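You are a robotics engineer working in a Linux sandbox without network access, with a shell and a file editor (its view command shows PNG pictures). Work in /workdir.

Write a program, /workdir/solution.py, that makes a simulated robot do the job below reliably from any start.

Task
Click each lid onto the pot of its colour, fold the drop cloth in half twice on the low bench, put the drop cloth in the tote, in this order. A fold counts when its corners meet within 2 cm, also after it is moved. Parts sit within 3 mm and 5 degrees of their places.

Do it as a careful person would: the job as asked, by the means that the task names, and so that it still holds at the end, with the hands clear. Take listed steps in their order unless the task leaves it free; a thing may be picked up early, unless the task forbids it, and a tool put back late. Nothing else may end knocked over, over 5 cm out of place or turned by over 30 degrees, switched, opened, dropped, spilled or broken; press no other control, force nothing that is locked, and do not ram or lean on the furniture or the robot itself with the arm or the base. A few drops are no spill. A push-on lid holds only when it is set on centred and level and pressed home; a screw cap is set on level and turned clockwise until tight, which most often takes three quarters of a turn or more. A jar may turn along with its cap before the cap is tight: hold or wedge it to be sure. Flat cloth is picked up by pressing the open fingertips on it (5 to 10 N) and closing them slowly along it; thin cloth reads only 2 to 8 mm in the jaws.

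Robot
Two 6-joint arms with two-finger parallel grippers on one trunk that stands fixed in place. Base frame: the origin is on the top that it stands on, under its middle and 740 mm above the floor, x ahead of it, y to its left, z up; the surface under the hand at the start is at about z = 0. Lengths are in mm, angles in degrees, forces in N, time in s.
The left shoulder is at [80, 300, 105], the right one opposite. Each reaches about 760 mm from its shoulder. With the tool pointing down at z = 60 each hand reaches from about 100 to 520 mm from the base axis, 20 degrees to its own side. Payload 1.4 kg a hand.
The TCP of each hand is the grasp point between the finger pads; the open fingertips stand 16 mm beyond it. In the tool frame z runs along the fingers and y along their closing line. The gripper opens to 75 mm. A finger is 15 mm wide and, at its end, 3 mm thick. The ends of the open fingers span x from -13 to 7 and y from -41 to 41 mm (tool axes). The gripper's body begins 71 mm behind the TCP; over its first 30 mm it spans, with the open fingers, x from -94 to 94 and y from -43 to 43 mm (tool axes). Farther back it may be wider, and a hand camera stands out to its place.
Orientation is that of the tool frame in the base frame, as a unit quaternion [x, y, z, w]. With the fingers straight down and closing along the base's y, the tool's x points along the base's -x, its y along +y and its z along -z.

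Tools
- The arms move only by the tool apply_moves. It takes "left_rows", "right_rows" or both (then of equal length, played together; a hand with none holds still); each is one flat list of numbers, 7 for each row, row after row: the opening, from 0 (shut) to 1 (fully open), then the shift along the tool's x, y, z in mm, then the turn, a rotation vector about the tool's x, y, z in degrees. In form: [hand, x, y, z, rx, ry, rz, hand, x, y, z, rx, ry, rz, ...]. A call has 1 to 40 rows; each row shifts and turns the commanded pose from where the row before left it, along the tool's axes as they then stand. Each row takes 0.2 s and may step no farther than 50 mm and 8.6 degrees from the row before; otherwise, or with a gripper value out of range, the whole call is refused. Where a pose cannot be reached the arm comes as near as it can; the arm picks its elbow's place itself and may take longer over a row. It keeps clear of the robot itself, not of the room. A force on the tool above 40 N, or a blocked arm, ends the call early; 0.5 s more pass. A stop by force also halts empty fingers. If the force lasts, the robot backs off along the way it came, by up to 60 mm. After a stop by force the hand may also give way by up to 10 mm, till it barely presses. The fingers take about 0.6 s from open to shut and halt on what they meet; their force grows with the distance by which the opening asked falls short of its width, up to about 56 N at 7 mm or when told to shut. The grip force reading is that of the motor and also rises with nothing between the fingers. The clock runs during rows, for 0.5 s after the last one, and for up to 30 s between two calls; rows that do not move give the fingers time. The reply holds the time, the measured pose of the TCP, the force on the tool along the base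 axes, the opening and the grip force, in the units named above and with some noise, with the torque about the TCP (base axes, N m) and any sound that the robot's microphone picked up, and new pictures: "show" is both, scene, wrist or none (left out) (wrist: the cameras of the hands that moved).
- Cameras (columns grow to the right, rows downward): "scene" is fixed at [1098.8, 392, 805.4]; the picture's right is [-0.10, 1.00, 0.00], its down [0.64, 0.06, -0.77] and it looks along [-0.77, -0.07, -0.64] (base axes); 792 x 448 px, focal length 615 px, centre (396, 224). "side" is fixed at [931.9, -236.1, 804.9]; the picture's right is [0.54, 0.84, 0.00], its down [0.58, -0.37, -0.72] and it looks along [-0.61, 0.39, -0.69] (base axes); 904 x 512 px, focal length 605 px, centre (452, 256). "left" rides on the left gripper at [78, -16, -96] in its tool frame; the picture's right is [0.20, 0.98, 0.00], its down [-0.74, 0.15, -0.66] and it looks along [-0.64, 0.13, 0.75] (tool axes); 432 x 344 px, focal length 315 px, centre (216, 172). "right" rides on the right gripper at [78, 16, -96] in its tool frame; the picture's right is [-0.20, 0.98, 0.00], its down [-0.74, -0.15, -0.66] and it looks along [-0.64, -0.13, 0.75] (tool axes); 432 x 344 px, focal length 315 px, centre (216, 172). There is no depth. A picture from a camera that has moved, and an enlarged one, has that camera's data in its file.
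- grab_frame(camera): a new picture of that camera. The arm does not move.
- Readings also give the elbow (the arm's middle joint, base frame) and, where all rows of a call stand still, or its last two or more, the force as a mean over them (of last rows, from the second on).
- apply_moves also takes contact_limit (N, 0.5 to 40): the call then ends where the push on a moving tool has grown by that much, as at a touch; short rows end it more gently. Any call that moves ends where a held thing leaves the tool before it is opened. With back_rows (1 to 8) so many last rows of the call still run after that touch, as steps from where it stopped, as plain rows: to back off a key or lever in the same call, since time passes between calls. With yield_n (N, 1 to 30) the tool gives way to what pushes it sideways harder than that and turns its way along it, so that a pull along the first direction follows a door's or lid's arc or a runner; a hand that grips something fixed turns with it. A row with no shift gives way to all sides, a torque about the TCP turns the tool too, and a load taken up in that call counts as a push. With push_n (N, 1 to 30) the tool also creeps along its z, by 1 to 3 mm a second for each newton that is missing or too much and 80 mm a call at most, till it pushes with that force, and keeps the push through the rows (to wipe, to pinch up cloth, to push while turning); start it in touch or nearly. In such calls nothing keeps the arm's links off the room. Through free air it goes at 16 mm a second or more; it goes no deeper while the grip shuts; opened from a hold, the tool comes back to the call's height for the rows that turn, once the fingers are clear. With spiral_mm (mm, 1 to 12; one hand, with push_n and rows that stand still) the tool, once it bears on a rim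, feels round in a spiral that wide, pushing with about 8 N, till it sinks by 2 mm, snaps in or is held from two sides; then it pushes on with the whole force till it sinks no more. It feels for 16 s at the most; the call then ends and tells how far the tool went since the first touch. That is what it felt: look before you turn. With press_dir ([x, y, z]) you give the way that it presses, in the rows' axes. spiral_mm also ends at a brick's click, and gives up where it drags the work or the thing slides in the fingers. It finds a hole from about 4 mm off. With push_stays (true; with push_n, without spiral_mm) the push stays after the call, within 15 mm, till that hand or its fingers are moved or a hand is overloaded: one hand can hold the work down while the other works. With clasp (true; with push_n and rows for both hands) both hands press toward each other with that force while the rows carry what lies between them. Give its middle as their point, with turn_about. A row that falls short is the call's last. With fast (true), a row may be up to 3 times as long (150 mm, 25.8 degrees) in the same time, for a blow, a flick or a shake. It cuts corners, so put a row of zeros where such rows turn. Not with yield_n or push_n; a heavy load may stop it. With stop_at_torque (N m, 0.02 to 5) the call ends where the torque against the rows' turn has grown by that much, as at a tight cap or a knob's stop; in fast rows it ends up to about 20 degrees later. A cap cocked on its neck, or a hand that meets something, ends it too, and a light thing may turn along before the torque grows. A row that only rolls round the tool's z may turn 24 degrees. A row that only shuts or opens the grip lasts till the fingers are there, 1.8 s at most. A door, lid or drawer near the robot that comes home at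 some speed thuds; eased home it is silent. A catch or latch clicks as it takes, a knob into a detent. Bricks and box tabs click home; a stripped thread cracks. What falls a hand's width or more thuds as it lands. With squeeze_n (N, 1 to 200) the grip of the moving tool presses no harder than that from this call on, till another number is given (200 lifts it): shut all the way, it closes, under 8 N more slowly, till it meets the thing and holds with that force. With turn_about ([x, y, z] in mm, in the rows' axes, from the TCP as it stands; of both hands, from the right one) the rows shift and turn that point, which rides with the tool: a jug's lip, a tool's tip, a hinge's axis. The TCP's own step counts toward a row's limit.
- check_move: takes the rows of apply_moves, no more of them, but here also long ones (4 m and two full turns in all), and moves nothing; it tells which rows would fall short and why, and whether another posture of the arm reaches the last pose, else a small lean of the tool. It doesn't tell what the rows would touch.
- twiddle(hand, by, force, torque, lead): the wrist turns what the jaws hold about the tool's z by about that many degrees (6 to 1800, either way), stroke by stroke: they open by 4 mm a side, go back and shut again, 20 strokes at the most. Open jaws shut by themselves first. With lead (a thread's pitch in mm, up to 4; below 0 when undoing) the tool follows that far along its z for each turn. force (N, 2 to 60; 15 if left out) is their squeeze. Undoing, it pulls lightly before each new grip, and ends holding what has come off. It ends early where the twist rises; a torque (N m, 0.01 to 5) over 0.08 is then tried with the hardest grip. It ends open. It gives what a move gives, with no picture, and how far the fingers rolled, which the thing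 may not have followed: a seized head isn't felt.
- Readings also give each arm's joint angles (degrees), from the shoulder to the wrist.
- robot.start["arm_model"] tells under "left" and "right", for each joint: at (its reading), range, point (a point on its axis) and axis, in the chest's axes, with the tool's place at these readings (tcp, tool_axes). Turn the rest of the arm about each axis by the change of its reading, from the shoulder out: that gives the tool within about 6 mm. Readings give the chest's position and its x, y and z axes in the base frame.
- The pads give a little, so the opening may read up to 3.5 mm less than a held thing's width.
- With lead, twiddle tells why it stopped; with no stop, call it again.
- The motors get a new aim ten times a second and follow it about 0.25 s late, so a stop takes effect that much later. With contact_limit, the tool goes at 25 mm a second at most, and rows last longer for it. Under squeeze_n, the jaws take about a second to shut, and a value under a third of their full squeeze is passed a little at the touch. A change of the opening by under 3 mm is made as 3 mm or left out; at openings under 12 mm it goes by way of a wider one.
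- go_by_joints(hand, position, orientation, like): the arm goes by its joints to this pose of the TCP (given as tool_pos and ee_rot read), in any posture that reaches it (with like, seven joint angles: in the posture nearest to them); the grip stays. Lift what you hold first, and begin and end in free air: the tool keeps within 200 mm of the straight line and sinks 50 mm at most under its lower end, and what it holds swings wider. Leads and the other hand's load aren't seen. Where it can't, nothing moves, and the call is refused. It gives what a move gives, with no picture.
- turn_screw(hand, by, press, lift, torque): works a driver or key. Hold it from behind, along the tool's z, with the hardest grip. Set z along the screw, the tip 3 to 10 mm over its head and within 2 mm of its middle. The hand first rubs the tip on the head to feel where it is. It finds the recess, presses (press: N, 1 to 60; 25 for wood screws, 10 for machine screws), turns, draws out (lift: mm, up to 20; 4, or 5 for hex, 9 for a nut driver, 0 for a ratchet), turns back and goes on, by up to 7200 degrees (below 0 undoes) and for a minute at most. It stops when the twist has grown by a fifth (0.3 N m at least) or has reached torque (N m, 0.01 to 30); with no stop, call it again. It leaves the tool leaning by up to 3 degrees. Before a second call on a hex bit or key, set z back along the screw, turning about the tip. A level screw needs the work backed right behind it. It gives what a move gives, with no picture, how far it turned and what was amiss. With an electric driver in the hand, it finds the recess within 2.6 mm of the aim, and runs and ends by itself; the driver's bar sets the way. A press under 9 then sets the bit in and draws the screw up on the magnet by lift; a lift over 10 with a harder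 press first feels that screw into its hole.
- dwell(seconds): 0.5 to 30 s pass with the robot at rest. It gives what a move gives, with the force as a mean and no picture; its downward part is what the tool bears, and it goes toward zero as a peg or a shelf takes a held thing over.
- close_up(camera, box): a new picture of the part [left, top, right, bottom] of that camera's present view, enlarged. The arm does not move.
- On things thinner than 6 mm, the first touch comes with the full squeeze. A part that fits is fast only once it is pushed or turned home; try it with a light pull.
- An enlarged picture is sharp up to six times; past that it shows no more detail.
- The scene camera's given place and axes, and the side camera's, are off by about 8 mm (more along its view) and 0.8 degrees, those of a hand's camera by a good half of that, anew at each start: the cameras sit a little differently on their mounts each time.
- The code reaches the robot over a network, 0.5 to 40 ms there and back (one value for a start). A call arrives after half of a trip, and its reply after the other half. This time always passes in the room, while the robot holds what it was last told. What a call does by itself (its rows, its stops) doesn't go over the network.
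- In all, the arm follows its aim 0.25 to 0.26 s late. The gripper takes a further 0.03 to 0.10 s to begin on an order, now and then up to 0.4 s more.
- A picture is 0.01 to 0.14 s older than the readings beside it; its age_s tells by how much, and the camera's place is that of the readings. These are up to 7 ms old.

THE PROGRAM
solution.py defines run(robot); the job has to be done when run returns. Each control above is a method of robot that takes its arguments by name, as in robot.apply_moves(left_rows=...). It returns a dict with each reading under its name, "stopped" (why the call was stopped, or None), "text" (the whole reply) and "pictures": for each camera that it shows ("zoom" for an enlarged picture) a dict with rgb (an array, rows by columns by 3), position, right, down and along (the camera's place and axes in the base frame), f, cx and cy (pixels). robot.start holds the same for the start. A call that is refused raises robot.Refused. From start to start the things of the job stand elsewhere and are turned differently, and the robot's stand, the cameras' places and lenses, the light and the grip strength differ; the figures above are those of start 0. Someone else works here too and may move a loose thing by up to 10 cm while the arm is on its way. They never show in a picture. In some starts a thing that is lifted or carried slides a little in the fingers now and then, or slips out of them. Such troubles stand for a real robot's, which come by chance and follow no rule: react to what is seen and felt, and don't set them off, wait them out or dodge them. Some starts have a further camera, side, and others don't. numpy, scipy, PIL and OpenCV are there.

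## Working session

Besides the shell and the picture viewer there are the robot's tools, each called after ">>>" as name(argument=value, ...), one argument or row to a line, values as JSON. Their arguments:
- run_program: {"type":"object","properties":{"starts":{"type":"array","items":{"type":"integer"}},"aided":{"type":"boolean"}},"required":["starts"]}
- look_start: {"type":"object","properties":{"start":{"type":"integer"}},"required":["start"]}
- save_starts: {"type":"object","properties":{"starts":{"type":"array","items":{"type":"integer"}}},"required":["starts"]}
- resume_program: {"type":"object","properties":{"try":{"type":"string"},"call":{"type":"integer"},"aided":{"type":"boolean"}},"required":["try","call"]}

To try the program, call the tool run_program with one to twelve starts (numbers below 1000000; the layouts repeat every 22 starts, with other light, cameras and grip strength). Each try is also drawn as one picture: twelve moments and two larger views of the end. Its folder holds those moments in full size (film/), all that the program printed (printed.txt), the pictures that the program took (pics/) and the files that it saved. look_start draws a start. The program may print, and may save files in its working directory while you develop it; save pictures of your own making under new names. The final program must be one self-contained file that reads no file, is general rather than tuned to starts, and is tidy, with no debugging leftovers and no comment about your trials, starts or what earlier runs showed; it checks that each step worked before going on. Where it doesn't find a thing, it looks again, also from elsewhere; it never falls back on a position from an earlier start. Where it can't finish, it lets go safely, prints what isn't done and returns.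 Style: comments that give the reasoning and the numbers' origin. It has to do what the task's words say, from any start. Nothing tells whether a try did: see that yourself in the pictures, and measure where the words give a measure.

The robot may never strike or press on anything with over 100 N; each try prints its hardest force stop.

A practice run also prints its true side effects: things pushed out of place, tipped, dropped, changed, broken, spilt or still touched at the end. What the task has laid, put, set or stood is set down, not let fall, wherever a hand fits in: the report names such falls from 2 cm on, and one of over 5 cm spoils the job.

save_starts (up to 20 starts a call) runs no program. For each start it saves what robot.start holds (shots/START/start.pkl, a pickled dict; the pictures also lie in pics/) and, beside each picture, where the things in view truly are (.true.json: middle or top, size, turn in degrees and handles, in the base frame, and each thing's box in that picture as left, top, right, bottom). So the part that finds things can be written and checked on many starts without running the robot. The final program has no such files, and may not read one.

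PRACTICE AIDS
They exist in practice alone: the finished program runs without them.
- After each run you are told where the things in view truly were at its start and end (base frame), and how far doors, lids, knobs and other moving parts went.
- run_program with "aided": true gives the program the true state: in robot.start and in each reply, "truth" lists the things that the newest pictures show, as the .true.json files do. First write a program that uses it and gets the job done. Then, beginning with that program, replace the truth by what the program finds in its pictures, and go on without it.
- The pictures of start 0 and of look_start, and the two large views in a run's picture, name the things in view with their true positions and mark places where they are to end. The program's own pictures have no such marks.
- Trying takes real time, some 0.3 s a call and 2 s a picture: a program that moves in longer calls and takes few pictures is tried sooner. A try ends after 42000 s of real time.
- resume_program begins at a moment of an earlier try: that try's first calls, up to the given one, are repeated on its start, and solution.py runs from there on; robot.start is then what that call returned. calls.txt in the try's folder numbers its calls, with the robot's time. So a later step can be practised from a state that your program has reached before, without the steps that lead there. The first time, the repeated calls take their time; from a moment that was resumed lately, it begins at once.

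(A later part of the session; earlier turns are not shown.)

>>> resume_program(
  try="085_start19",
  call=216,
  aided=true,
)

```text
start 19: the program crashed; ended at 615 s after 156 calls; force stops 0; side effects: drop cloth is still touched; picture: runs/115_start19/film.png
truly, at the start (base frame, mm): pot lid middle [409.0, -248.0, 19.0], turned 120.0 degrees; pot lid middle [485.0, -239.0, 19.0], turned 90.0 degrees; pot lid middle [245.0, -239.0, 19.0], turned 90.0 degrees; pot lid middle [320.0, -264.0, 19.0], turned -15.0 degrees; drop cloth middle [352.0, 167.0, 27.0], its own corners [[292.0, 277.0, 1.0], [335.0, 172.0, 1.0], [292.0, 75.0, 1.0], [402.0, 119.0, 53.0]], 15% lying open; low bench top [200.0, 180.0, 0.0], turned 90.0 degrees; tote top [400.0, 551.0, 4.0], turned 109.0 degrees; paint pot board middle [365.0, -185.0, 9.0], turned 90.0 degrees; paint pot strip middle [365.0, -149.0, 33.0], turned 90.0 degrees; tote middle [400.0, 551.0, 30.0], turned 109.0 degrees
truly, at the end (base frame, mm): pot lid middle [409.0, -248.0, 19.0], turned 120.0 degrees; pot lid middle [485.0, -239.0, 19.0], turned 90.0 degrees; pot lid middle [245.0, -239.0, 19.0], turned 90.0 degrees; pot lid middle [320.0, -264.0, 19.0], turned -15.0 degrees; drop cloth middle [401.0, 155.0, 6.0], its own corners [[437.0, 287.0, 83.0], [233.0, 85.0, 13.0], [214.0, 44.0, 3.0], [365.0, 360.0, 1.0]], 51% lying open; low bench top [200.0, 180.0, 0.0], turned 90.0 degrees; tote top [400.0, 551.0, 4.0], turned 109.0 degrees; paint pot strip middle [365.0, -149.0, 33.0], turned 90.0 degrees; paint pot board middle [365.0, -185.0, 9.0], turned 90.0 degrees; tote middle [400.0, 551.0, 30.0], turned 109.0 degrees
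Traceback (most recent call last):
  File "solution.py", line 3711, in run
    main(robot if type(robot).__name__ == 'Replay' else Recorder(robot))
    ~~~~^^^^^^^^^^^^^^^^^^^^^^^^^^^^^^^^^^^^^^^^^^^^^^^^^^^^^^^^^^^^^^^^
  File "solution.py", line 3836, in main2
    print(m.stow(m.fold_again(m.match_corners(lower))))
                              ~~~~~~~~~~~~~~~^^^^^^^
  File "solution.py", line 3326, in match_corners
    lower = self.lay_again(stacks)
  File "solution.py", line 3284, in lay_again
    self.carry_edge(frame, width, span - 16, [(70, 45), (260, 185), (235, 210), (140, 120)], speed=130)
    ~~~~~~~~~~~~~~~^^^^^^^^^^^^^^^^^^^^^^^^^^^^^^^^^^^^^^^^^^^^^^^^^^^^^^^^^^^^^^^^^^^^^^^^^^^^^^^^^^^^
  File "solution.py", line 3036, in carry_edge
    self.carry(ways, **options)
    ~~~~~~~~~~^^^^^^^^^^^^^^^^^
  File "solution.py", line 1947, in carry
    raise Trouble(f"the cloth was not carried through: {self.stop}")
<run_path>.Trouble: the cloth was not carried through: stopped in row 6 (right hand): the held thing left the tool; the commanded pose is now the measured one
```

```bash
cd /workdir; sh dev/e.sh 115_start19; tail -12 runs/115_start19/notes.txt | cut -c1-200; sed -n '/    def carry/,/^    def /p' src/f_hands.py | cut -c1-150; grep -n "left the tool" -B6 -A6 src/*.py | cut -c1-170; grep -c "left the tool" runs/10[1-4]*/notes.txt | grep -v ":0" | tr '\n' ' '
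```

```text
0: ! 377.20 None ['taken']
3: ## L2 L3 L4 [[-34,-25,476],[-49,-342,469],[0,-349,-17]] MAX 591
8: ## L2 L3 L4 [[265,-16,251],[270,-321,245],[0,-356,0]] MAX 499
25: # placed left tip [24.2 -3.5 7.5] o 1.50 {0: [27,2,25],3: [3,-6,0]}
29: # placed right tip [26.5 1.8 7.5] o 1.50 {1: [28,0,20],2: [4,-5,0]}
45: # measured [ 2.5 -1.8 0 ] left tip [ 0.7 -5.1 82.6] o 75.10 {0: [4,-2,7],3: [9,10,0]}
45: gap left 13.74 spread 13.74 known [[7,12],[0,0],[2,1],[1,-2]]
50: # measured [5.7 2.8 0 ] right tip [-14.8 6 76.2] o 74.70 {1: [5,1,4],2: [2,-4,0]}
50: gap right 5.58 spread 5.58 known [[3,-4],[0,0],[-4,-2],[-4,-4]]
52: ## L2 L3 L4 [[-6,12,7],[-352,9,4],[-358,7,0]] MAX 358
62: # shut right tip [23.2 3.4 5.1] o 1.90 {1: [24,-3,7],2: [3,-7,0]}
64: # raised right tip [69.5 0.4 33.1] o 1.90 {2: [2,-7,0]}
85: # shut left tip [18.7 -6.1 -1.4] o 1.90 {0: [22,-12,15],3: [3,5,0]}
87: # raised left tip [64.1 -8.3 29.2] o 1.90 {3: [1,7,0]}
104: # placed left tip [24 -2.8 7.5] o 1.90 {0: [27,-9,24],3: [2,-3,0]}
108: # placed right tip [24 1.7 6.1] o 1.10 {1: [26,-4,8],2: [5,-9,0]}
124: # measured [ 8.8 -2.5 0 ] left tip [ 4.2 -4.9 82.6] o 75.10 {0: [12,-6,10],3: [7,1,0]}
124: gap left 6.20 spread 6.20 known [[-2,6],[0,0],[-5,3],[-6,1]]
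129: # measured [8.8 9.5 0 ] right tip [-14.9 11.6 78.4] o 74.70 {1: [9,8,9],2: [3,-5,0]}
129: gap right 12.66 spread 12.66 known [[-7,-11],[0,0],[-6,-10],[-6,-11]]
131: ## L2 L3 L4 [[-9,1,10],[-335,10,9],[-348,5,0]] MAX 348
141: # shut right tip [25.8 8 5.3] o 1.50 {1: [27,2,3],2: [3,-6,0]}
151: # shut left tip [24.9 -3.7 1 ] o 1.90 {0: [30,-9,15],3: [-1,0,0]}
153: # raised left tip [70.5 -5.4 31.4] o 1.90 {3: [-1,0,0]}
154: ! 613.30 stopped in row 6 (right hand): the held thing left the tool; the commanded pose is now the measured one ['stopped in row 6 (right hand): the held thing left
144: stack 0.85 Corner([369.  360.1] in -74 angle 90 straight 0.00 hems [1.8 3. ]) expected [365.1 363.7   1. ]
144: top fit 0.79 [46.5 60.5 78.5 57.8]
144: anchor [-0.2 -3.7  0. ]
144: pinch left Corner([365.4 359.2] in -74 angle 90 straight 0.00 hems [1.8 3. ]) yaw 21.94 lean 10.00
147: pressed [-2.7  0.6 -3. ] [0.7, 1.1, 8.1] level 3.52
150: shut [368.8 334.4   1.9] 1.90 58.90
151:   # shut left tip [24.9 -3.7  1. ] o 1.90 {0: [30, -9, 15], 3: [-1, 0, 0]}
151: carry {'left': array([381.7, 291.2,  32. ])} gap 45 clear [43]
153: behind 861.2853 of 5863
153:   # raised left tip [70.5 -5.4 31.4] o 1.90 {3: [-1, 0, 0]}
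153: carry {'right': array([353.9,  15. , 120. ]), 'left': array([478.1, 275.5, 120. ])} gap 43 clear [47, 74]
154:    ! 613.30 stopped in row 6 (right hand): the held thing left the tool; the commanded pose is now the measured one ['stopped in row 6 (right hand): the held thing left the tool; the commanded po
    def carry(self, ways, wishes=None, speed=150.0, rest=0, ease=(2, 3)):
        """Moves these arms' fingertips together through their stops."""
        for _ in range(2):
            paths = self.paths_for(ways, wishes)
            note('carry', {a.name: ways[a][-1] for a in ways}, 'gap', [int(self.gap_between(a, paths[a], paths.get(self.other(a))).min()) for a in pat
            for arm, wish in (wishes or {}).items():
                arm.wish = wish
            if self.follow(paths, speed, rest, ease):
                return
            # Where cloth gives in the jaws, the robot takes it for lost.
            if "left the tool" not in self.stop or any(arm.opening < 0.4 for arm in ways):
                break
        raise Trouble(f"the cloth was not carried through: {self.stop}")

    def look_at(self, arm, target, yaw, cloth, distance=270):
src/f_hands.py-176-            note('carry', {a.name: ways[a][-1] for a in ways}, 'gap', [int(self.gap_between(a, paths[a], paths.get(self.other(a))).min()) for a in path
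src/f_hands.py-177-            for arm, wish in (wishes or {}).items():
src/f_hands.py-178-                arm.wish = wish
src/f_hands.py-179-            if self.follow(paths, speed, rest, ease):
src/f_hands.py-180-                return
src/f_hands.py-181-            # Where cloth gives in the jaws, the robot takes it for lost.
src/f_hands.py:182:            if "left the tool" not in self.stop or any(arm.opening < 0.4 for arm in ways):
src/f_hands.py-183-                break
src/f_hands.py-184-        raise Trouble(f"the cloth was not carried through: {self.stop}")
src/f_hands.py-185-
src/f_hands.py-186-    def look_at(self, arm, target, yaw, cloth, distance=270):
src/f_hands.py-187-        """A picture of a place from about that far, as steep as can be, facing about this way;
src/f_hands.py-188-        None if the camera cannot get there."""
runs/103_start15/notes.txt:2 runs/103_start17/notes.txt:1 runs/104_start27/notes.txt:4 runs/104_start34/notes.txt:2 runs/104_start9/notes.txt:1 
```

```bash
cd /workdir; for r in 110 111 112 113 114 115; do grep -E "pressed|# shut|: shut" runs/${r}_start19/notes.txt | sed 's/\.  */ /g; s/  */ /g; s/, /,/g' | awk '/pressed/{p=$0} /: shut/{s=$NF} /# shut/{sub(/^[0-9]*: # shut/,""); print p,"|",$0,s}' | cut -c1-190 | sed "s/^/$r /"; done | grep -v "o [0-9.]* {}"; sed -n '/    def dip/,/^    def /p;/    def settle/,/^    def /p' src/b_motion.py | cut -c1-150
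```

```text
111 59: pressed [-1.5 1.7 -2 ] [-0.3,0.9,7.3] level 3.53 |  left tip [17.9 3 -0.8] o 1.90 {1: [15,9,21],2: [17,0,1]} 59.70
111 80: pressed [-2.3 1.4 -1.1] [-0.7,0.0,10.7] level 5.21 |  left tip [19.1 3.3 -1.1] o 2.20 {1: [15,8,22],2: [18,-3,5]} 59.60
112 62: pressed [-2.4 1.2 -2 ] [0.1,1.2,7.7] level 3.60 |  left tip [18.7 3.1 -0.9] o 2.20 {1: [16,11,24],2: [17,2,9]} 59.00
112 135: pressed [-2.8 -0.1 -2.4] [1.3,-0.3,7.2] level 1.82 |  left tip [37.5 9.2 0.7] o 1.90 {0: [3,-17,1],1: [-3,-1,0],2: [40,11,19],3: [5,-8,0]} 58.30
112 170: pressed [-3.5 -0.6 -2.7] [0.2,0.3,6.0] level -0.77 |  left tip [19.1 -3.6 0.9] o 1.50 {0: [5,-11,0],1: [-1,4,1],2: [19,-9,6],3: [8,-3,0]} 59.30
112 204: pressed [-3.6 0.2 -3.6] [0.1,-0.1,6.4] level -3.60 |  left tip [19.4 -2.1 0.4] o 1.90 {0: [2,-13,1],1: [-2,0,1],2: [19,-5,15],3: [5,-4,0]} 59.60
112 239: pressed [-4.2 0.1 -4.1] [0.6,0.2,6.5] level -5.94 |  left tip [20.9 2.4 1.3] o 1.50 {0: [3,-15,2],1: [3,-1,1],2: [21,1,20],3: [7,-7,0]} 59.20
112 273: pressed [-4.9 0.8 -3.2] [1.0,0.5,8.6] level -8.06 |  left tip [16.9 -2.1 -0.1] o 1.90 {0: [8,-7,0],1: [5,7,2],2: [17,-5,4],3: [10,1,0]} 49.40
112 432: pressed [-3.3 2.1 -2.7] [-2.1,-0.5,10.0] level 3.20 |  left tip [30.2 6 7.1] o 1.90 {0: [-1,1,4],1: [3,12,4],2: [26,27,16],3: [16,-22,7]} 48.90
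112 468: pressed [-1.7 1.9 -1.9] [-0.8,-2.3,5.8] level 5.26 |  left tip [56.1 24.5 6.3] o 1.90 {0: [11,1,10],1: [37,35,4],3: [38,-25,15]} 59.10
112 504: pressed [-3.5 1.2 -1.9] [-3.3,-1.7,7.2] level 3.73 |  left tip [61.2 10.6 6.8] o 2.60 {0: [46,26,32],1: [46,48,15],3: [36,-17,21]} 56.40
113 61: pressed [-1.3 1.7 -1.8] [0.0,-0.9,8.8] level 3.86 |  left tip [20.9 2.2 -0.9] o 1.90 {1: [19,12,17],2: [19,-1,1]} 59.10
113 82: pressed [-1.3 2.2 -1.3] [-1.0,0.4,10.3] level 5.53 |  left tip [24.2 3 -0.9] o 2.60 {1: [20,15,18],2: [21,0,10]} 55.20
114 60: pressed [-0.9 -0.9 2.5] [0.1,0.1,10.4] level 3.39 |  right tip [23.5 4.1 5 ] o 1.90 {1: [25,-1,7],2: [2,-5,0]} 59.20
114 73: pressed [-2.6 -1.3 -2.5] [-0.9,0.1,4.2] level 3.81 |  left tip [17.1 -4.3 -0.4] o 1.50 {0: [20,-3,5],3: [4,8,0]} 58.90
114 130: pressed [-1.3 -0.2 -0.8] [-1.1,1.8,5.3] level 5.38 |  left tip [18.8 -2.7 -0.3] o 1.90 {1: [16,-4,16],2: [17,1,2]} 59.30
114 214: pressed [-4 0.1 -3 ] [0.6,0.7,7.8] level 0.64 |  left tip [22.7 -1.5 0.4] o 1.90 {0: [22,-6,3],1: [23,0,5],3: [1,-2,0]} 58.50
115 58: pressed [-0.8 0.6 2.4] [0.2,-1.2,10.7] level 3.33 |  right tip [23.2 3.4 5.1] o 1.90 {1: [24,-3,7],2: [3,-7,0]} 59.00
115 81: pressed [-4.4 -0.6 -4.2] [0.2,-0.6,6.0] level 0.73 |  left tip [18.7 -6.1 -1.4] o 1.90 {0: [22,-12,15],3: [3,5,0]} 59.20
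115 137: pressed [ 0.8 -2.2 2.4] [-2.3,-2.7,10.5] level 3.01 |  right tip [25.8 8 5.3] o 1.50 {1: [27,2,3],2: [3,-6,0]} 59.30
115 147: pressed [-2.7 0.6 -3 ] [0.7,1.1,8.1] level 3.52 |  left tip [24.9 -3.7 1 ] o 1.90 {0: [30,-9,15],3: [-1,0,0]} 58.90
    def settle(self, arm, tip, tolerance=1.5, tries=4):
        for _ in range(tries):
            error = tip - arm.tip
            pushing = norm(self.reply[arm.name + "_force"]) > 12
            if norm(error) < tolerance or pushing or not self.nudge(arm, error):
                break

    def bear(self, arm, force, rows=3):
```

```bash
cd /workdir; cat > /tmp/e.py <<'E'
from sub import *
sub('i_fold.py','for allowed in (11.5, 12, 13, 14, 16):','for allowed in (13.5, 14, 15, 16):')
E
PYTHONPATH=. python3 /tmp/e.py; python3 build.py exp/util.py; cd dev; timeout 500 python3 mock2.py 103_start6 104_start40 112_start19 2>&1 | tail -4 | cut -c1-200; cd ..; sh stat.sh 2300 0; tail -32 solution.py | cut -c1-140; df -h /workdir | tail -1
```

```text
103_start6 [] cpu 6
104_start40 [] cpu 5
112_start19 [] cpu 6
def do_job(worker):
    """Gives what could not be done."""
    for _ in range(3):
        with suppress(*SETBACKS):
            worker.survey()
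            break
    else:
        return ["the whole job, since the cameras do not find the pots"]
    undone = worker.fit_lids()
    save(worker, 'lids')
    return undone + put_cloth_away(worker)


def run0(robot):
    undone = do_job(Stower(robot))
    print("Not done: " + "; ".join(undone) if undone else "Done.")
LIMIT=2300;PATIENCE=9999;LIDS=0
class Over(BaseException): pass
_take2=Mover.take
def take2(s,r):
    _take2(s,r)
    if r['clock']>LIMIT: raise Over
Mover.take=take2
Folder.begin_anew=lambda s,why:note('WOULD',why)
def main(robot):
    m=Stower(robot)
    try:
        m.survey()
        if LIDS: print(m.fit_lids())
        save(m,'lids')
        while m.reply['clock']<LIMIT-450: note('RESULT',put_cloth_away(m))
    except Over: print('limit')
/dev/vda        252G   15G   67G  18% /
```

>>> run_program(
  starts=[44,47,50,51,46,49,52,55,57,59,62,63],
  aided=true,
)

```text
start 44: the program ran to its end; ended at 2302 s after 1271 calls; force stops 0; side effects: drop cloth is still touched; picture: runs/116_start44/film.png
truly, at the start (base frame, mm): pot lid middle [405.0, -89.0, 19.0], turned 90.0 degrees; pot lid middle [483.0, -112.0, 19.0], turned 87.0 degrees; pot lid middle [245.0, -89.0, 19.0], turned 90.0 degrees; pot lid middle [325.0, -89.0, 19.0], turned 90.0 degrees; drop cloth middle [383.0, 276.0, 29.0], its own corners [[292.0, 377.0, 1.0], [366.0, 292.0, 1.0], [316.0, 182.0, 6.0], [492.0, 251.0, 2.0]], 16% lying open; low bench top [200.0, 330.0, 0.0], turned 90.0 degrees; tote top [348.0, 734.0, 4.0], turned 92.0 degrees; paint pot board middle [365.0, -35.0, 9.0], turned 90.0 degrees; paint pot strip middle [365.0, 1.0, 33.0], turned 90.0 degrees
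truly, at the end (base frame, mm): pot lid middle [405.0, -89.0, 19.0], turned 90.0 degrees; pot lid middle [483.0, -111.0, 19.0], turned 86.0 degrees; pot lid middle [245.0, -89.0, 19.0], turned 90.0 degrees; pot lid middle [325.0, -89.0, 19.0], turned 90.0 degrees; drop cloth middle [411.0, 284.0, 5.0], its own corners [[366.0, 474.0, 38.0], [309.0, 165.0, 16.0], [264.0, 113.0, 1.0], [317.0, 464.0, 7.0]], 51% lying open; low bench top [200.0, 330.0, 0.0], turned 90.0 degrees; tote top [348.0, 734.0, 4.0], turned 92.0 degrees; paint pot strip middle [365.0, 1.0, 33.0], turned 90.0 degrees; paint pot board middle [365.0, -35.0, 9.0], turned 90.0 degrees; tote middle [348.0, 734.0, 30.0], turned 92.0 degrees
saved lids after own call 49
saved short after own call 361
saved nipped after own call 419
saved short after own call 1252
limit

start 47: the program ran to its end; ended at 2301 s after 1352 calls; force stops 0; side effects: drop cloth is still touched; picture: runs/116_start47/film.png
truly, at the start (base frame, mm): pot lid middle [405.0, -189.0, 19.0], turned 90.0 degrees; pot lid middle [518.0, -195.0, 19.0], turned 2.0 degrees; pot lid middle [245.0, -189.0, 19.0], turned 90.0 degrees; pot lid middle [325.0, -189.0, 19.0], turned 90.0 degrees; drop cloth middle [356.0, 240.0, 28.0], its own corners [[283.0, 351.0, 3.0], [321.0, 251.0, 1.0], [266.0, 138.0, 6.0], [431.0, 228.0, 33.0]], 15% lying open; low bench top [200.0, 230.0, 0.0], turned 90.0 degrees; tote top [373.0, 594.0, 4.0], turned 106.0 degrees; paint pot board middle [365.0, -135.0, 9.0], turned 90.0 degrees; paint pot strip middle [365.0, -99.0, 33.0], turned 90.0 degrees; tote middle [373.0, 594.0, 30.0], turned 106.0 degrees
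truly, at the end (base frame, mm): pot lid middle [405.0, -189.0, 19.0], turned 90.0 degrees; pot lid middle [526.0, -196.0, 17.0], turned 2.0 degrees; pot lid middle [245.0, -189.0, 19.0], turned 90.0 degrees; pot lid middle [325.0, -189.0, 19.0], turned 90.0 degrees; drop cloth middle [486.0, 61.0, 11.0], its own corners [[367.0, 111.0, 4.0], [516.0, 303.0, 68.0], [317.0, -56.0, 14.0], [598.0, -120.0, 25.0]], 46% lying open; low bench top [200.0, 230.0, 0.0], turned 90.0 degrees; tote top [373.0, 594.0, 4.0], turned 106.0 degrees; paint pot strip middle [365.0, -99.0, 33.0], turned 90.0 degrees; paint pot board middle [365.0, -135.0, 9.0], turned 90.0 degrees; tote middle [373.0, 594.0, 30.0], turned 106.0 degrees
saved lids after own call 50
saved short after own call 287
saved nipped after own call 341
saved once after own call 464
saved twice after own call 587
saved in after own call 736
saved short after own call 1013
saved nipped after own call 1065
limit

start 50: the program ran to its end; ended at 2301 s after 1301 calls; force stops 0; side effects: drop cloth is still touched; picture: runs/116_start50/film.png
truly, at the start (base frame, mm): pot lid middle [505.0, -539.0, 19.0], turned 90.0 degrees; pot lid middle [585.0, -539.0, 19.0], turned 90.0 degrees; pot lid middle [345.0, -539.0, 19.0], turned 90.0 degrees; pot lid middle [425.0, -539.0, 19.0], turned 90.0 degrees; drop cloth middle [420.0, -156.0, 30.0], its own corners [[355.0, -50.0, 1.0], [401.0, -169.0, 1.0], [360.0, -283.0, 15.0], [526.0, -175.0, 61.0]], 15% lying open; low bench top [300.0, -120.0, 0.0], turned 90.0 degrees; tote top [498.0, 195.0, 4.0], turned 97.0 degrees; tote middle [498.0, 195.0, 30.0], turned 97.0 degrees; paint pot board middle [465.0, -485.0, 9.0], turned 90.0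 degrees; paint pot strip middle [465.0, -449.0, 33.0], turned 90.0 degrees
truly, at the end (base frame, mm): pot lid middle [505.0, -539.0, 19.0], turned 90.0 degrees; pot lid middle [585.0, -539.0, 19.0], turned 90.0 degrees; pot lid middle [345.0, -539.0, 19.0], turned 90.0 degrees; pot lid middle [425.0, -539.0, 19.0], turned 90.0 degrees; drop cloth middle [335.0, -179.0, 280.0], its own corners [[302.0, -38.0, 513.0], [355.0, -302.0, 505.0], [357.0, -358.0, 54.0], [293.0, -22.0, 53.0]], 14% lying open; low bench top [300.0, -120.0, 0.0], turned 90.0 degrees; tote top [498.0, 195.0, 4.0], turned 97.0 degrees
saved lids after own call 50
saved short after own call 231
saved nipped after own call 283
saved once after own call 426
saved short after own call 878
saved nipped after own call 930
saved once after own call 985
saved short after own call 1235
saved nipped after own call 1300
limit

start 51: the program ran to its end; ended at 2146 s after 1285 calls; force stops 0; side effects: none; picture: runs/116_start51/film.png
truly, at the start (base frame, mm): pot lid middle [405.0, -139.0, 19.0], turned 90.0 degrees; pot lid middle [519.0, -159.0, 15.0], turned -30.0 degrees; pot lid middle [248.0, -174.0, 17.0], turned -144.0 degrees; pot lid middle [325.0, -139.0, 19.0], turned 90.0 degrees; drop cloth middle [302.0, 259.0, 26.0], its own corners [[233.0, 386.0, 1.0], [267.0, 266.0, 1.0], [195.0, 134.0, 38.0], [399.0, 224.0, 1.0]], 21% lying open; low bench top [200.0, 280.0, 0.0], turned 90.0 degrees; tote top [346.0, 700.0, 4.0], turned 80.0 degrees; paint pot board middle [365.0, -85.0, 9.0], turned 90.0 degrees; paint pot strip middle [365.0, -49.0, 33.0], turned 90.0 degrees; tote middle [346.0, 700.0, 30.0], turned 80.0 degrees
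truly, at the end (base frame, mm): pot lid middle [404.0, -139.0, 19.0], turned 91.0 degrees; pot lid middle [519.0, -160.0, 14.0], turned -30.0 degrees; pot lid middle [248.0, -174.0, 17.0], turned -143.0 degrees; pot lid middle [323.0, -138.0, 19.0], turned 93.0 degrees; drop cloth middle [343.0, 740.0, 13.0], its own corners [[429.0, 628.0, 7.0], [446.0, 648.0, 6.0], [443.0, 641.0, 5.0], [438.0, 646.0, 7.0]], 24% lying open; low bench top [200.0, 280.0, 0.0], turned 90.0 degrees; tote top [345.0, 702.0, 4.0], turned 80.0 degrees; tote middle [345.0, 702.0, 30.0], turned 80.0 degrees
saved lids after own call 50
saved short after own call 282
saved nipped after own call 336
saved short after own call 866
saved nipped after own call 920
saved once after own call 1079
saved twice after own call 1156
saved in after own call 1270

start 46: the program ran to its end; ended at 2035 s after 1194 calls; force stops 0; side effects: none; picture: runs/116_start46/film.png
truly, at the start (base frame, mm): pot lid middle [505.0, -539.0, 19.0], turned 90.0 degrees; pot lid middle [614.0, -525.0, 19.0], turned -45.0 degrees; pot lid middle [347.0, -519.0, 19.0], turned 86.0 degrees; pot lid middle [425.0, -539.0, 19.0], turned 90.0 degrees; drop cloth middle [401.0, -169.0, 26.0], its own corners [[345.0, -44.0, 2.0], [397.0, -141.0, 1.0], [317.0, -244.0, 9.0], [424.0, -229.0, 49.0]], 16% lying open; low bench top [300.0, -120.0, 0.0], turned 90.0 degrees; tote top [467.0, 241.0, 4.0], turned 88.0 degrees; tote middle [467.0, 241.0, 30.0], turned 88.0 degrees; paint pot board middle [465.0, -485.0, 9.0], turned 90.0 degrees; paint pot strip middle [465.0, -449.0, 33.0], turned 90.0 degrees; small spray bottle middle [-240.0, -700.0, 272.0], turned -90.0 degrees
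truly, at the end (base frame, mm): pot lid middle [505.0, -539.0, 19.0], turned 90.0 degrees; pot lid middle [614.0, -525.0, 19.0], turned -45.0 degrees; pot lid middle [347.0, -519.0, 19.0], turned 86.0 degrees; pot lid middle [425.0, -539.0, 19.0], turned 90.0 degrees; drop cloth middle [486.0, 287.0, 11.0], its own corners [[387.0, 205.0, 7.0], [357.0, 225.0, 5.0], [431.0, 211.0, 12.0], [386.0, 217.0, 10.0]], 26% lying open; low bench top [300.0, -120.0, 0.0], turned 90.0 degrees; tote top [468.0, 253.0, 4.0], turned 87.0 degrees; tote middle [468.0, 253.0, 30.0], turned 87.0 degrees; paint pot board middle [465.0, -485.0, 9.0], turned 90.0 degrees; paint pot strip middle [465.0, -449.0, 33.0], turned 90.0 degrees
saved lids after own call 48
saved short after own call 302
saved nipped after own call 356
saved once after own call 410
saved short after own call 853
saved nipped after own call 909
saved once after own call 960
saved twice after own call 1044
saved in after own call 1160

start 49: the program ran to its end; ended at 2300 s after 1270 calls; force stops 1, the hardest at 40 N; side effects: drop cloth is still touched; picture: runs/116_start49/film.png
truly, at the start (base frame, mm): pot lid middle [505.0, -539.0, 19.0], turned 90.0 degrees; pot lid middle [586.0, -557.0, 19.0], turned 135.0 degrees; pot lid middle [345.0, -539.0, 19.0], turned 90.0 degrees; pot lid middle [421.0, -521.0, 19.0], turned -107.0 degrees; drop cloth middle [438.0, -233.0, 30.0], its own corners [[352.0, -122.0, 1.0], [426.0, -219.0, 1.0], [387.0, -317.0, 6.0], [508.0, -224.0, 25.0]], 15% lying open; low bench top [300.0, -120.0, 0.0], turned 90.0 degrees; tote top [507.0, 243.0, 4.0], turned 88.0 degrees; tote middle [507.0, 243.0, 30.0], turned 88.0 degrees; paint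 pot board middle [465.0, -485.0, 9.0], turned 90.0 degrees; paint pot strip middle [465.0, -449.0, 33.0], turned 90.0 degrees
truly, at the end (base frame, mm): pot lid middle [505.0, -539.0, 19.0], turned 90.0 degrees; pot lid middle [586.0, -557.0, 19.0], turned 135.0 degrees; pot lid middle [345.0, -539.0, 19.0], turned 90.0 degrees; pot lid middle [421.0, -521.0, 19.0], turned -107.0 degrees; drop cloth middle [506.0, -79.0, 17.0], its own corners [[312.0, 67.0, 1.0], [509.0, 110.0, 39.0], [487.0, -241.0, 1.0], [528.0, -251.0, 75.0]], 41% lying open; low bench top [300.0, -120.0, 0.0], turned 90.0 degrees; tote top [507.0, 251.0, 4.0], turned 88.0 degrees; paint pot strip middle [465.0, -449.0, 33.0], turned 90.0 degrees; paint pot board middle [465.0, -485.0, 9.0], turned 90.0 degrees; tote middle [507.0, 251.0, 30.0], turned 88.0 degrees
saved lids after own call 50
saved short after own call 293
saved nipped after own call 345
saved once after own call 399
saved twice after own call 528
saved in after own call 614
limit

start 52: the program ran to its end; ended at 2302 s after 1323 calls; force stops 0; side effects: drop cloth is still touched; picture: runs/116_start52/film.png
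truly, at the start (base frame, mm): pot lid middle [505.0, -539.0, 19.0], turned 90.0 degrees; pot lid middle [602.0, -572.0, 15.0], turned 88.0 degrees; pot lid middle [319.0, -562.0, 15.0], turned 156.0 degrees; pot lid middle [430.0, -554.0, 19.0], turned 142.0 degrees; drop cloth middle [401.0, -165.0, 30.0], its own corners [[333.0, -51.0, 1.0], [374.0, -166.0, 1.0], [329.0, -241.0, 1.0], [474.0, -176.0, 1.0]], 15% lying open; low bench top [300.0, -120.0, 0.0], turned 90.0 degrees; tote top [492.0, 191.0, 4.0], turned 97.0 degrees; tote middle [492.0, 191.0, 30.0], turned 97.0 degrees; paint pot board middle [465.0, -485.0, 9.0], turned 90.0 degrees; paint pot strip middle [465.0, -449.0, 33.0], turned 90.0 degrees
truly, at the end (base frame, mm): pot lid middle [505.0, -539.0, 19.0], turned 90.0 degrees; pot lid middle [602.0, -572.0, 15.0], turned 88.0 degrees; pot lid middle [319.0, -562.0, 15.0], turned 156.0 degrees; pot lid middle [430.0, -554.0, 19.0], turned 142.0 degrees; drop cloth middle [393.0, -127.0, 366.0], its own corners [[339.0, 3.0, 514.0], [367.0, -245.0, 539.0], [422.0, -263.0, 107.0], [443.0, -68.0, 192.0]], 13% lying open; low bench top [300.0, -120.0, 0.0], turned 90.0 degrees; tote top [492.0, 192.0, 4.0], turned 97.0 degrees
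saved lids after own call 50
saved short after own call 215
saved nipped after own call 267
saved once after own call 319
saved short after own call 564
saved nipped after own call 630
saved once after own call 683
saved twice after own call 764
saved in after own call 882
limit

start 55: the program ran to its end; ended at 2303 s after 1412 calls; force stops 0; side effects: none; picture: runs/116_start55/film.png
truly, at the start (base frame, mm): pot lid middle [455.0, -189.0, 19.0], turned 90.0 degrees; pot lid middle [559.0, -176.0, 19.0], turned 25.0 degrees; pot lid middle [285.0, -186.0, 19.0], turned 28.0 degrees; pot lid middle [375.0, -189.0, 19.0], turned 90.0 degrees; drop cloth middle [388.0, 212.0, 31.0], its own corners [[333.0, 333.0, 1.0], [369.0, 225.0, 1.0], [303.0, 134.0, 1.0], [454.0, 202.0, 34.0]], 14% lying open; low bench top [250.0, 230.0, 0.0], turned 90.0 degrees; tote top [390.0, 640.0, 4.0], turned 82.0 degrees; paint pot board middle [415.0, -135.0, 9.0], turned 90.0 degrees; paint pot strip middle [415.0, -99.0, 33.0], turned 90.0 degrees; tote middle [390.0, 640.0, 30.0], turned 82.0 degrees
truly, at the end (base frame, mm): pot lid middle [455.0, -189.0, 19.0], turned 90.0 degrees; pot lid middle [559.0, -176.0, 19.0], turned 24.0 degrees; pot lid middle [285.0, -186.0, 19.0], turned 28.0 degrees; pot lid middle [375.0, -189.0, 19.0], turned 90.0 degrees; drop cloth middle [360.0, 742.0, 39.0], its own corners [[439.0, 668.0, 5.0], [427.0, 669.0, 23.0], [423.0, 643.0, 9.0], [440.0, 676.0, 16.0]], 14% lying open; low bench top [250.0, 230.0, 0.0], turned 90.0 degrees; tote top [398.0, 643.0, 4.0], turned 80.0 degrees; tote middle [398.0, 643.0, 30.0], turned 80.0 degrees
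saved lids after own call 48
saved short after own call 353
saved nipped after own call 406
saved once after own call 633
saved twice after own call 714
saved in after own call 827
saved short after own call 1081
saved nipped after own call 1142
saved once after own call 1196
saved twice after own call 1275
saved in after own call 1402
limit

start 57: the program ran to its end; ended at 2302 s after 1272 calls; force stops 0; side effects: drop cloth is still touched; picture: runs/116_start57/film.png
truly, at the start (base frame, mm): pot lid middle [435.0, -168.0, 19.0], turned -4.0 degrees; pot lid middle [526.0, -158.0, 19.0], turned -113.0 degrees; pot lid middle [280.0, -159.0, 19.0], turned -70.0 degrees; pot lid middle [361.0, -164.0, 19.0], turned 7.0 degrees; drop cloth middle [388.0, 228.0, 28.0], its own corners [[331.0, 364.0, 1.0], [370.0, 240.0, 1.0], [302.0, 141.0, 24.0], [496.0, 209.0, 1.0]], 16% lying open; low bench top [250.0, 280.0, 0.0], turned 90.0 degrees; tote top [460.0, 671.0, 4.0], turned 97.0 degrees; paint pot board middle [415.0, -85.0, 9.0], turned 90.0 degrees; paint pot strip middle [415.0, -49.0, 33.0], turned 90.0 degrees; tote middle [460.0, 671.0, 30.0], turned 97.0 degrees
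truly, at the end (base frame, mm): pot lid middle [425.0, -154.0, 16.0], turned -3.0 degrees; pot lid middle [516.0, -135.0, 19.0], turned -112.0 degrees; pot lid middle [255.0, -164.0, 13.0], turned -63.0 degrees; pot lid middle [351.0, -141.0, 19.0], turned 6.0 degrees; drop cloth middle [493.0, 100.0, 19.0], its own corners [[282.0, 170.0, 1.0], [530.0, 343.0, 81.0], [420.0, -37.0, 19.0], [591.0, -129.0, 1.0]], 49% lying open; low bench top [250.0, 280.0, 0.0], turned 90.0 degrees; tote top [460.0, 671.0, 4.0], turned 97.0 degrees; paint pot strip middle [405.0, -25.0, 33.0], turned 89.0 degrees; paint pot board middle [404.0, -61.0, 9.0], turned 90.0 degrees; tote middle [460.0, 671.0, 30.0], turned 97.0 degrees
saved lids after own call 49
saved short after own call 228
saved nipped after own call 282
saved once after own call 335
saved twice after own call 419
saved in after own call 540
saved short after own call 939
limit

start 59: the program ran to its end; ended at 2302 s after 1361 calls; force stops 0; side effects: none; picture: runs/116_start59/film.png
truly, at the start (base frame, mm): pot lid middle [405.0, -89.0, 19.0], turned 90.0 degrees; pot lid middle [485.0, -89.0, 19.0], turned 90.0 degrees; pot lid middle [227.0, -71.0, 19.0], turned 104.0 degrees; pot lid middle [307.0, -112.0, 19.0], turned -93.0 degrees; drop cloth middle [413.0, 250.0, 28.0], its own corners [[326.0, 339.0, 1.0], [392.0, 256.0, 1.0], [340.0, 167.0, 1.0], [493.0, 242.0, 14.0]], 15% lying open; low bench top [200.0, 330.0, 0.0], turned 90.0 degrees; tote top [416.0, 680.0, 4.0], turned 79.0 degrees; paint pot board middle [365.0, -35.0, 9.0], turned 90.0 degrees; paint pot strip middle [365.0, 1.0, 33.0], turned 90.0 degrees; tote middle [416.0, 680.0, 30.0], turned 79.0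 degrees
truly, at the end (base frame, mm): pot lid middle [405.0, -89.0, 19.0], turned 90.0 degrees; pot lid middle [485.0, -89.0, 19.0], turned 90.0 degrees; pot lid middle [227.0, -71.0, 19.0], turned 104.0 degrees; pot lid middle [307.0, -112.0, 19.0], turned -93.0 degrees; drop cloth middle [343.0, 245.0, 5.0], its own corners [[208.0, 226.0, 1.0], [220.0, 208.0, 7.0], [195.0, 214.0, 3.0], [209.0, 215.0, 2.0]], 26% lying open; low bench top [200.0, 330.0, 0.0], turned 90.0 degrees; tote top [414.0, 686.0, 4.0], turned 78.0 degrees; paint pot strip middle [365.0, 1.0, 33.0], turned 90.0 degrees; paint pot board middle [365.0, -35.0, 9.0], turned 90.0 degrees
saved lids after own call 49
saved short after own call 217
saved nipped after own call 280
saved once after own call 332
saved twice after own call 417
saved in after own call 531
saved short after own call 924
saved nipped after own call 978
saved short after own call 1090
saved nipped after own call 1143
saved once after own call 1198
saved twice after own call 1278
limit

start 62: the program ran to its end; ended at 2306 s after 1314 calls; force stops 0; side effects: drop cloth is still touched; picture: runs/116_start62/film.png
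truly, at the start (base frame, mm): pot lid middle [405.0, -139.0, 19.0], turned 90.0 degrees; pot lid middle [485.0, -139.0, 19.0], turned 90.0 degrees; pot lid middle [237.0, -127.0, 19.0], turned -55.0 degrees; pot lid middle [325.0, -139.0, 19.0], turned 90.0 degrees; drop cloth middle [343.0, 194.0, 27.0], its own corners [[284.0, 318.0, 1.0], [334.0, 214.0, 1.0], [248.0, 104.0, 9.0], [379.0, 140.0, 71.0]], 17% lying open; low bench top [200.0, 280.0, 0.0], turned 90.0 degrees; tote top [326.0, 707.0, 4.0], turned 87.0 degrees; paint pot board middle [365.0, -85.0, 9.0], turned 90.0 degrees; paint pot strip middle [365.0, -49.0, 33.0], turned 90.0 degrees; tote middle [326.0, 707.0, 30.0], turned 87.0 degrees
truly, at the end (base frame, mm): pot lid middle [405.0, -139.0, 19.0], turned 90.0 degrees; pot lid middle [485.0, -139.0, 19.0], turned 90.0 degrees; pot lid middle [237.0, -127.0, 19.0], turned -55.0 degrees; pot lid middle [325.0, -139.0, 19.0], turned 90.0 degrees; drop cloth middle [467.0, 253.0, 40.0], its own corners [[435.0, 90.0, 104.0], [418.0, 125.0, 37.0], [531.0, 544.0, 15.0], [338.0, 305.0, 1.0]], 32% lying open; tote top [326.0, 707.0, 4.0], turned 87.0 degrees; paint pot strip middle [365.0, -49.0, 33.0], turned 90.0 degrees; paint pot board middle [365.0, -85.0, 9.0], turned 90.0 degrees; tote middle [326.0, 707.0, 30.0], turned 87.0 degrees
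saved lids after own call 49
saved short after own call 217
saved nipped after own call 270
saved short after own call 660
saved nipped after own call 714
saved short after own call 937
saved nipped after own call 989
saved short after own call 1100
saved nipped after own call 1152
limit

start 63: the program ran to its end; ended at 2300 s after 1379 calls; force stops 0; side effects: none; picture: runs/116_start63/film.png
truly, at the start (base frame, mm): pot lid middle [409.0, -248.0, 19.0], turned 120.0 degrees; pot lid middle [485.0, -239.0, 19.0], turned 90.0 degrees; pot lid middle [245.0, -239.0, 19.0], turned 90.0 degrees; pot lid middle [320.0, -264.0, 19.0], turned -15.0 degrees; drop cloth middle [352.0, 167.0, 27.0], its own corners [[292.0, 277.0, 1.0], [335.0, 172.0, 1.0], [292.0, 75.0, 1.0], [402.0, 119.0, 53.0]], 15% lying open; low bench top [200.0, 180.0, 0.0], turned 90.0 degrees; tote top [400.0, 551.0, 4.0], turned 109.0 degrees; paint pot board middle [365.0, -185.0, 9.0], turned 90.0 degrees; paint pot strip middle [365.0, -149.0, 33.0], turned 90.0 degrees; tote middle [400.0, 551.0, 30.0], turned 109.0 degrees
truly, at the end (base frame, mm): pot lid middle [409.0, -248.0, 19.0], turned 120.0 degrees; pot lid middle [485.0, -239.0, 19.0], turned 90.0 degrees; pot lid middle [245.0, -239.0, 19.0], turned 90.0 degrees; pot lid middle [320.0, -264.0, 19.0], turned -15.0 degrees; drop cloth middle [391.0, 186.0, 8.0], its own corners [[337.0, 377.0, 4.0], [202.0, 54.0, 11.0], [308.0, 200.0, 9.0], [329.0, 367.0, 2.0]], 49% lying open; low bench top [200.0, 180.0, 0.0], turned 90.0 degrees; tote top [400.0, 551.0, 4.0], turned 109.0 degrees; tote middle [400.0, 551.0, 30.0], turned 109.0 degrees; paint pot strip middle [365.0, -149.0, 33.0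], turned 90.0 degrees; paint pot board middle [365.0, -185.0, 9.0], turned 90.0 degrees
saved lids after own call 50
saved short after own call 284
saved nipped after own call 337
saved once after own call 623
saved twice after own call 700
saved in after own call 839
saved short after own call 1098
saved nipped after own call 1151
limit
```

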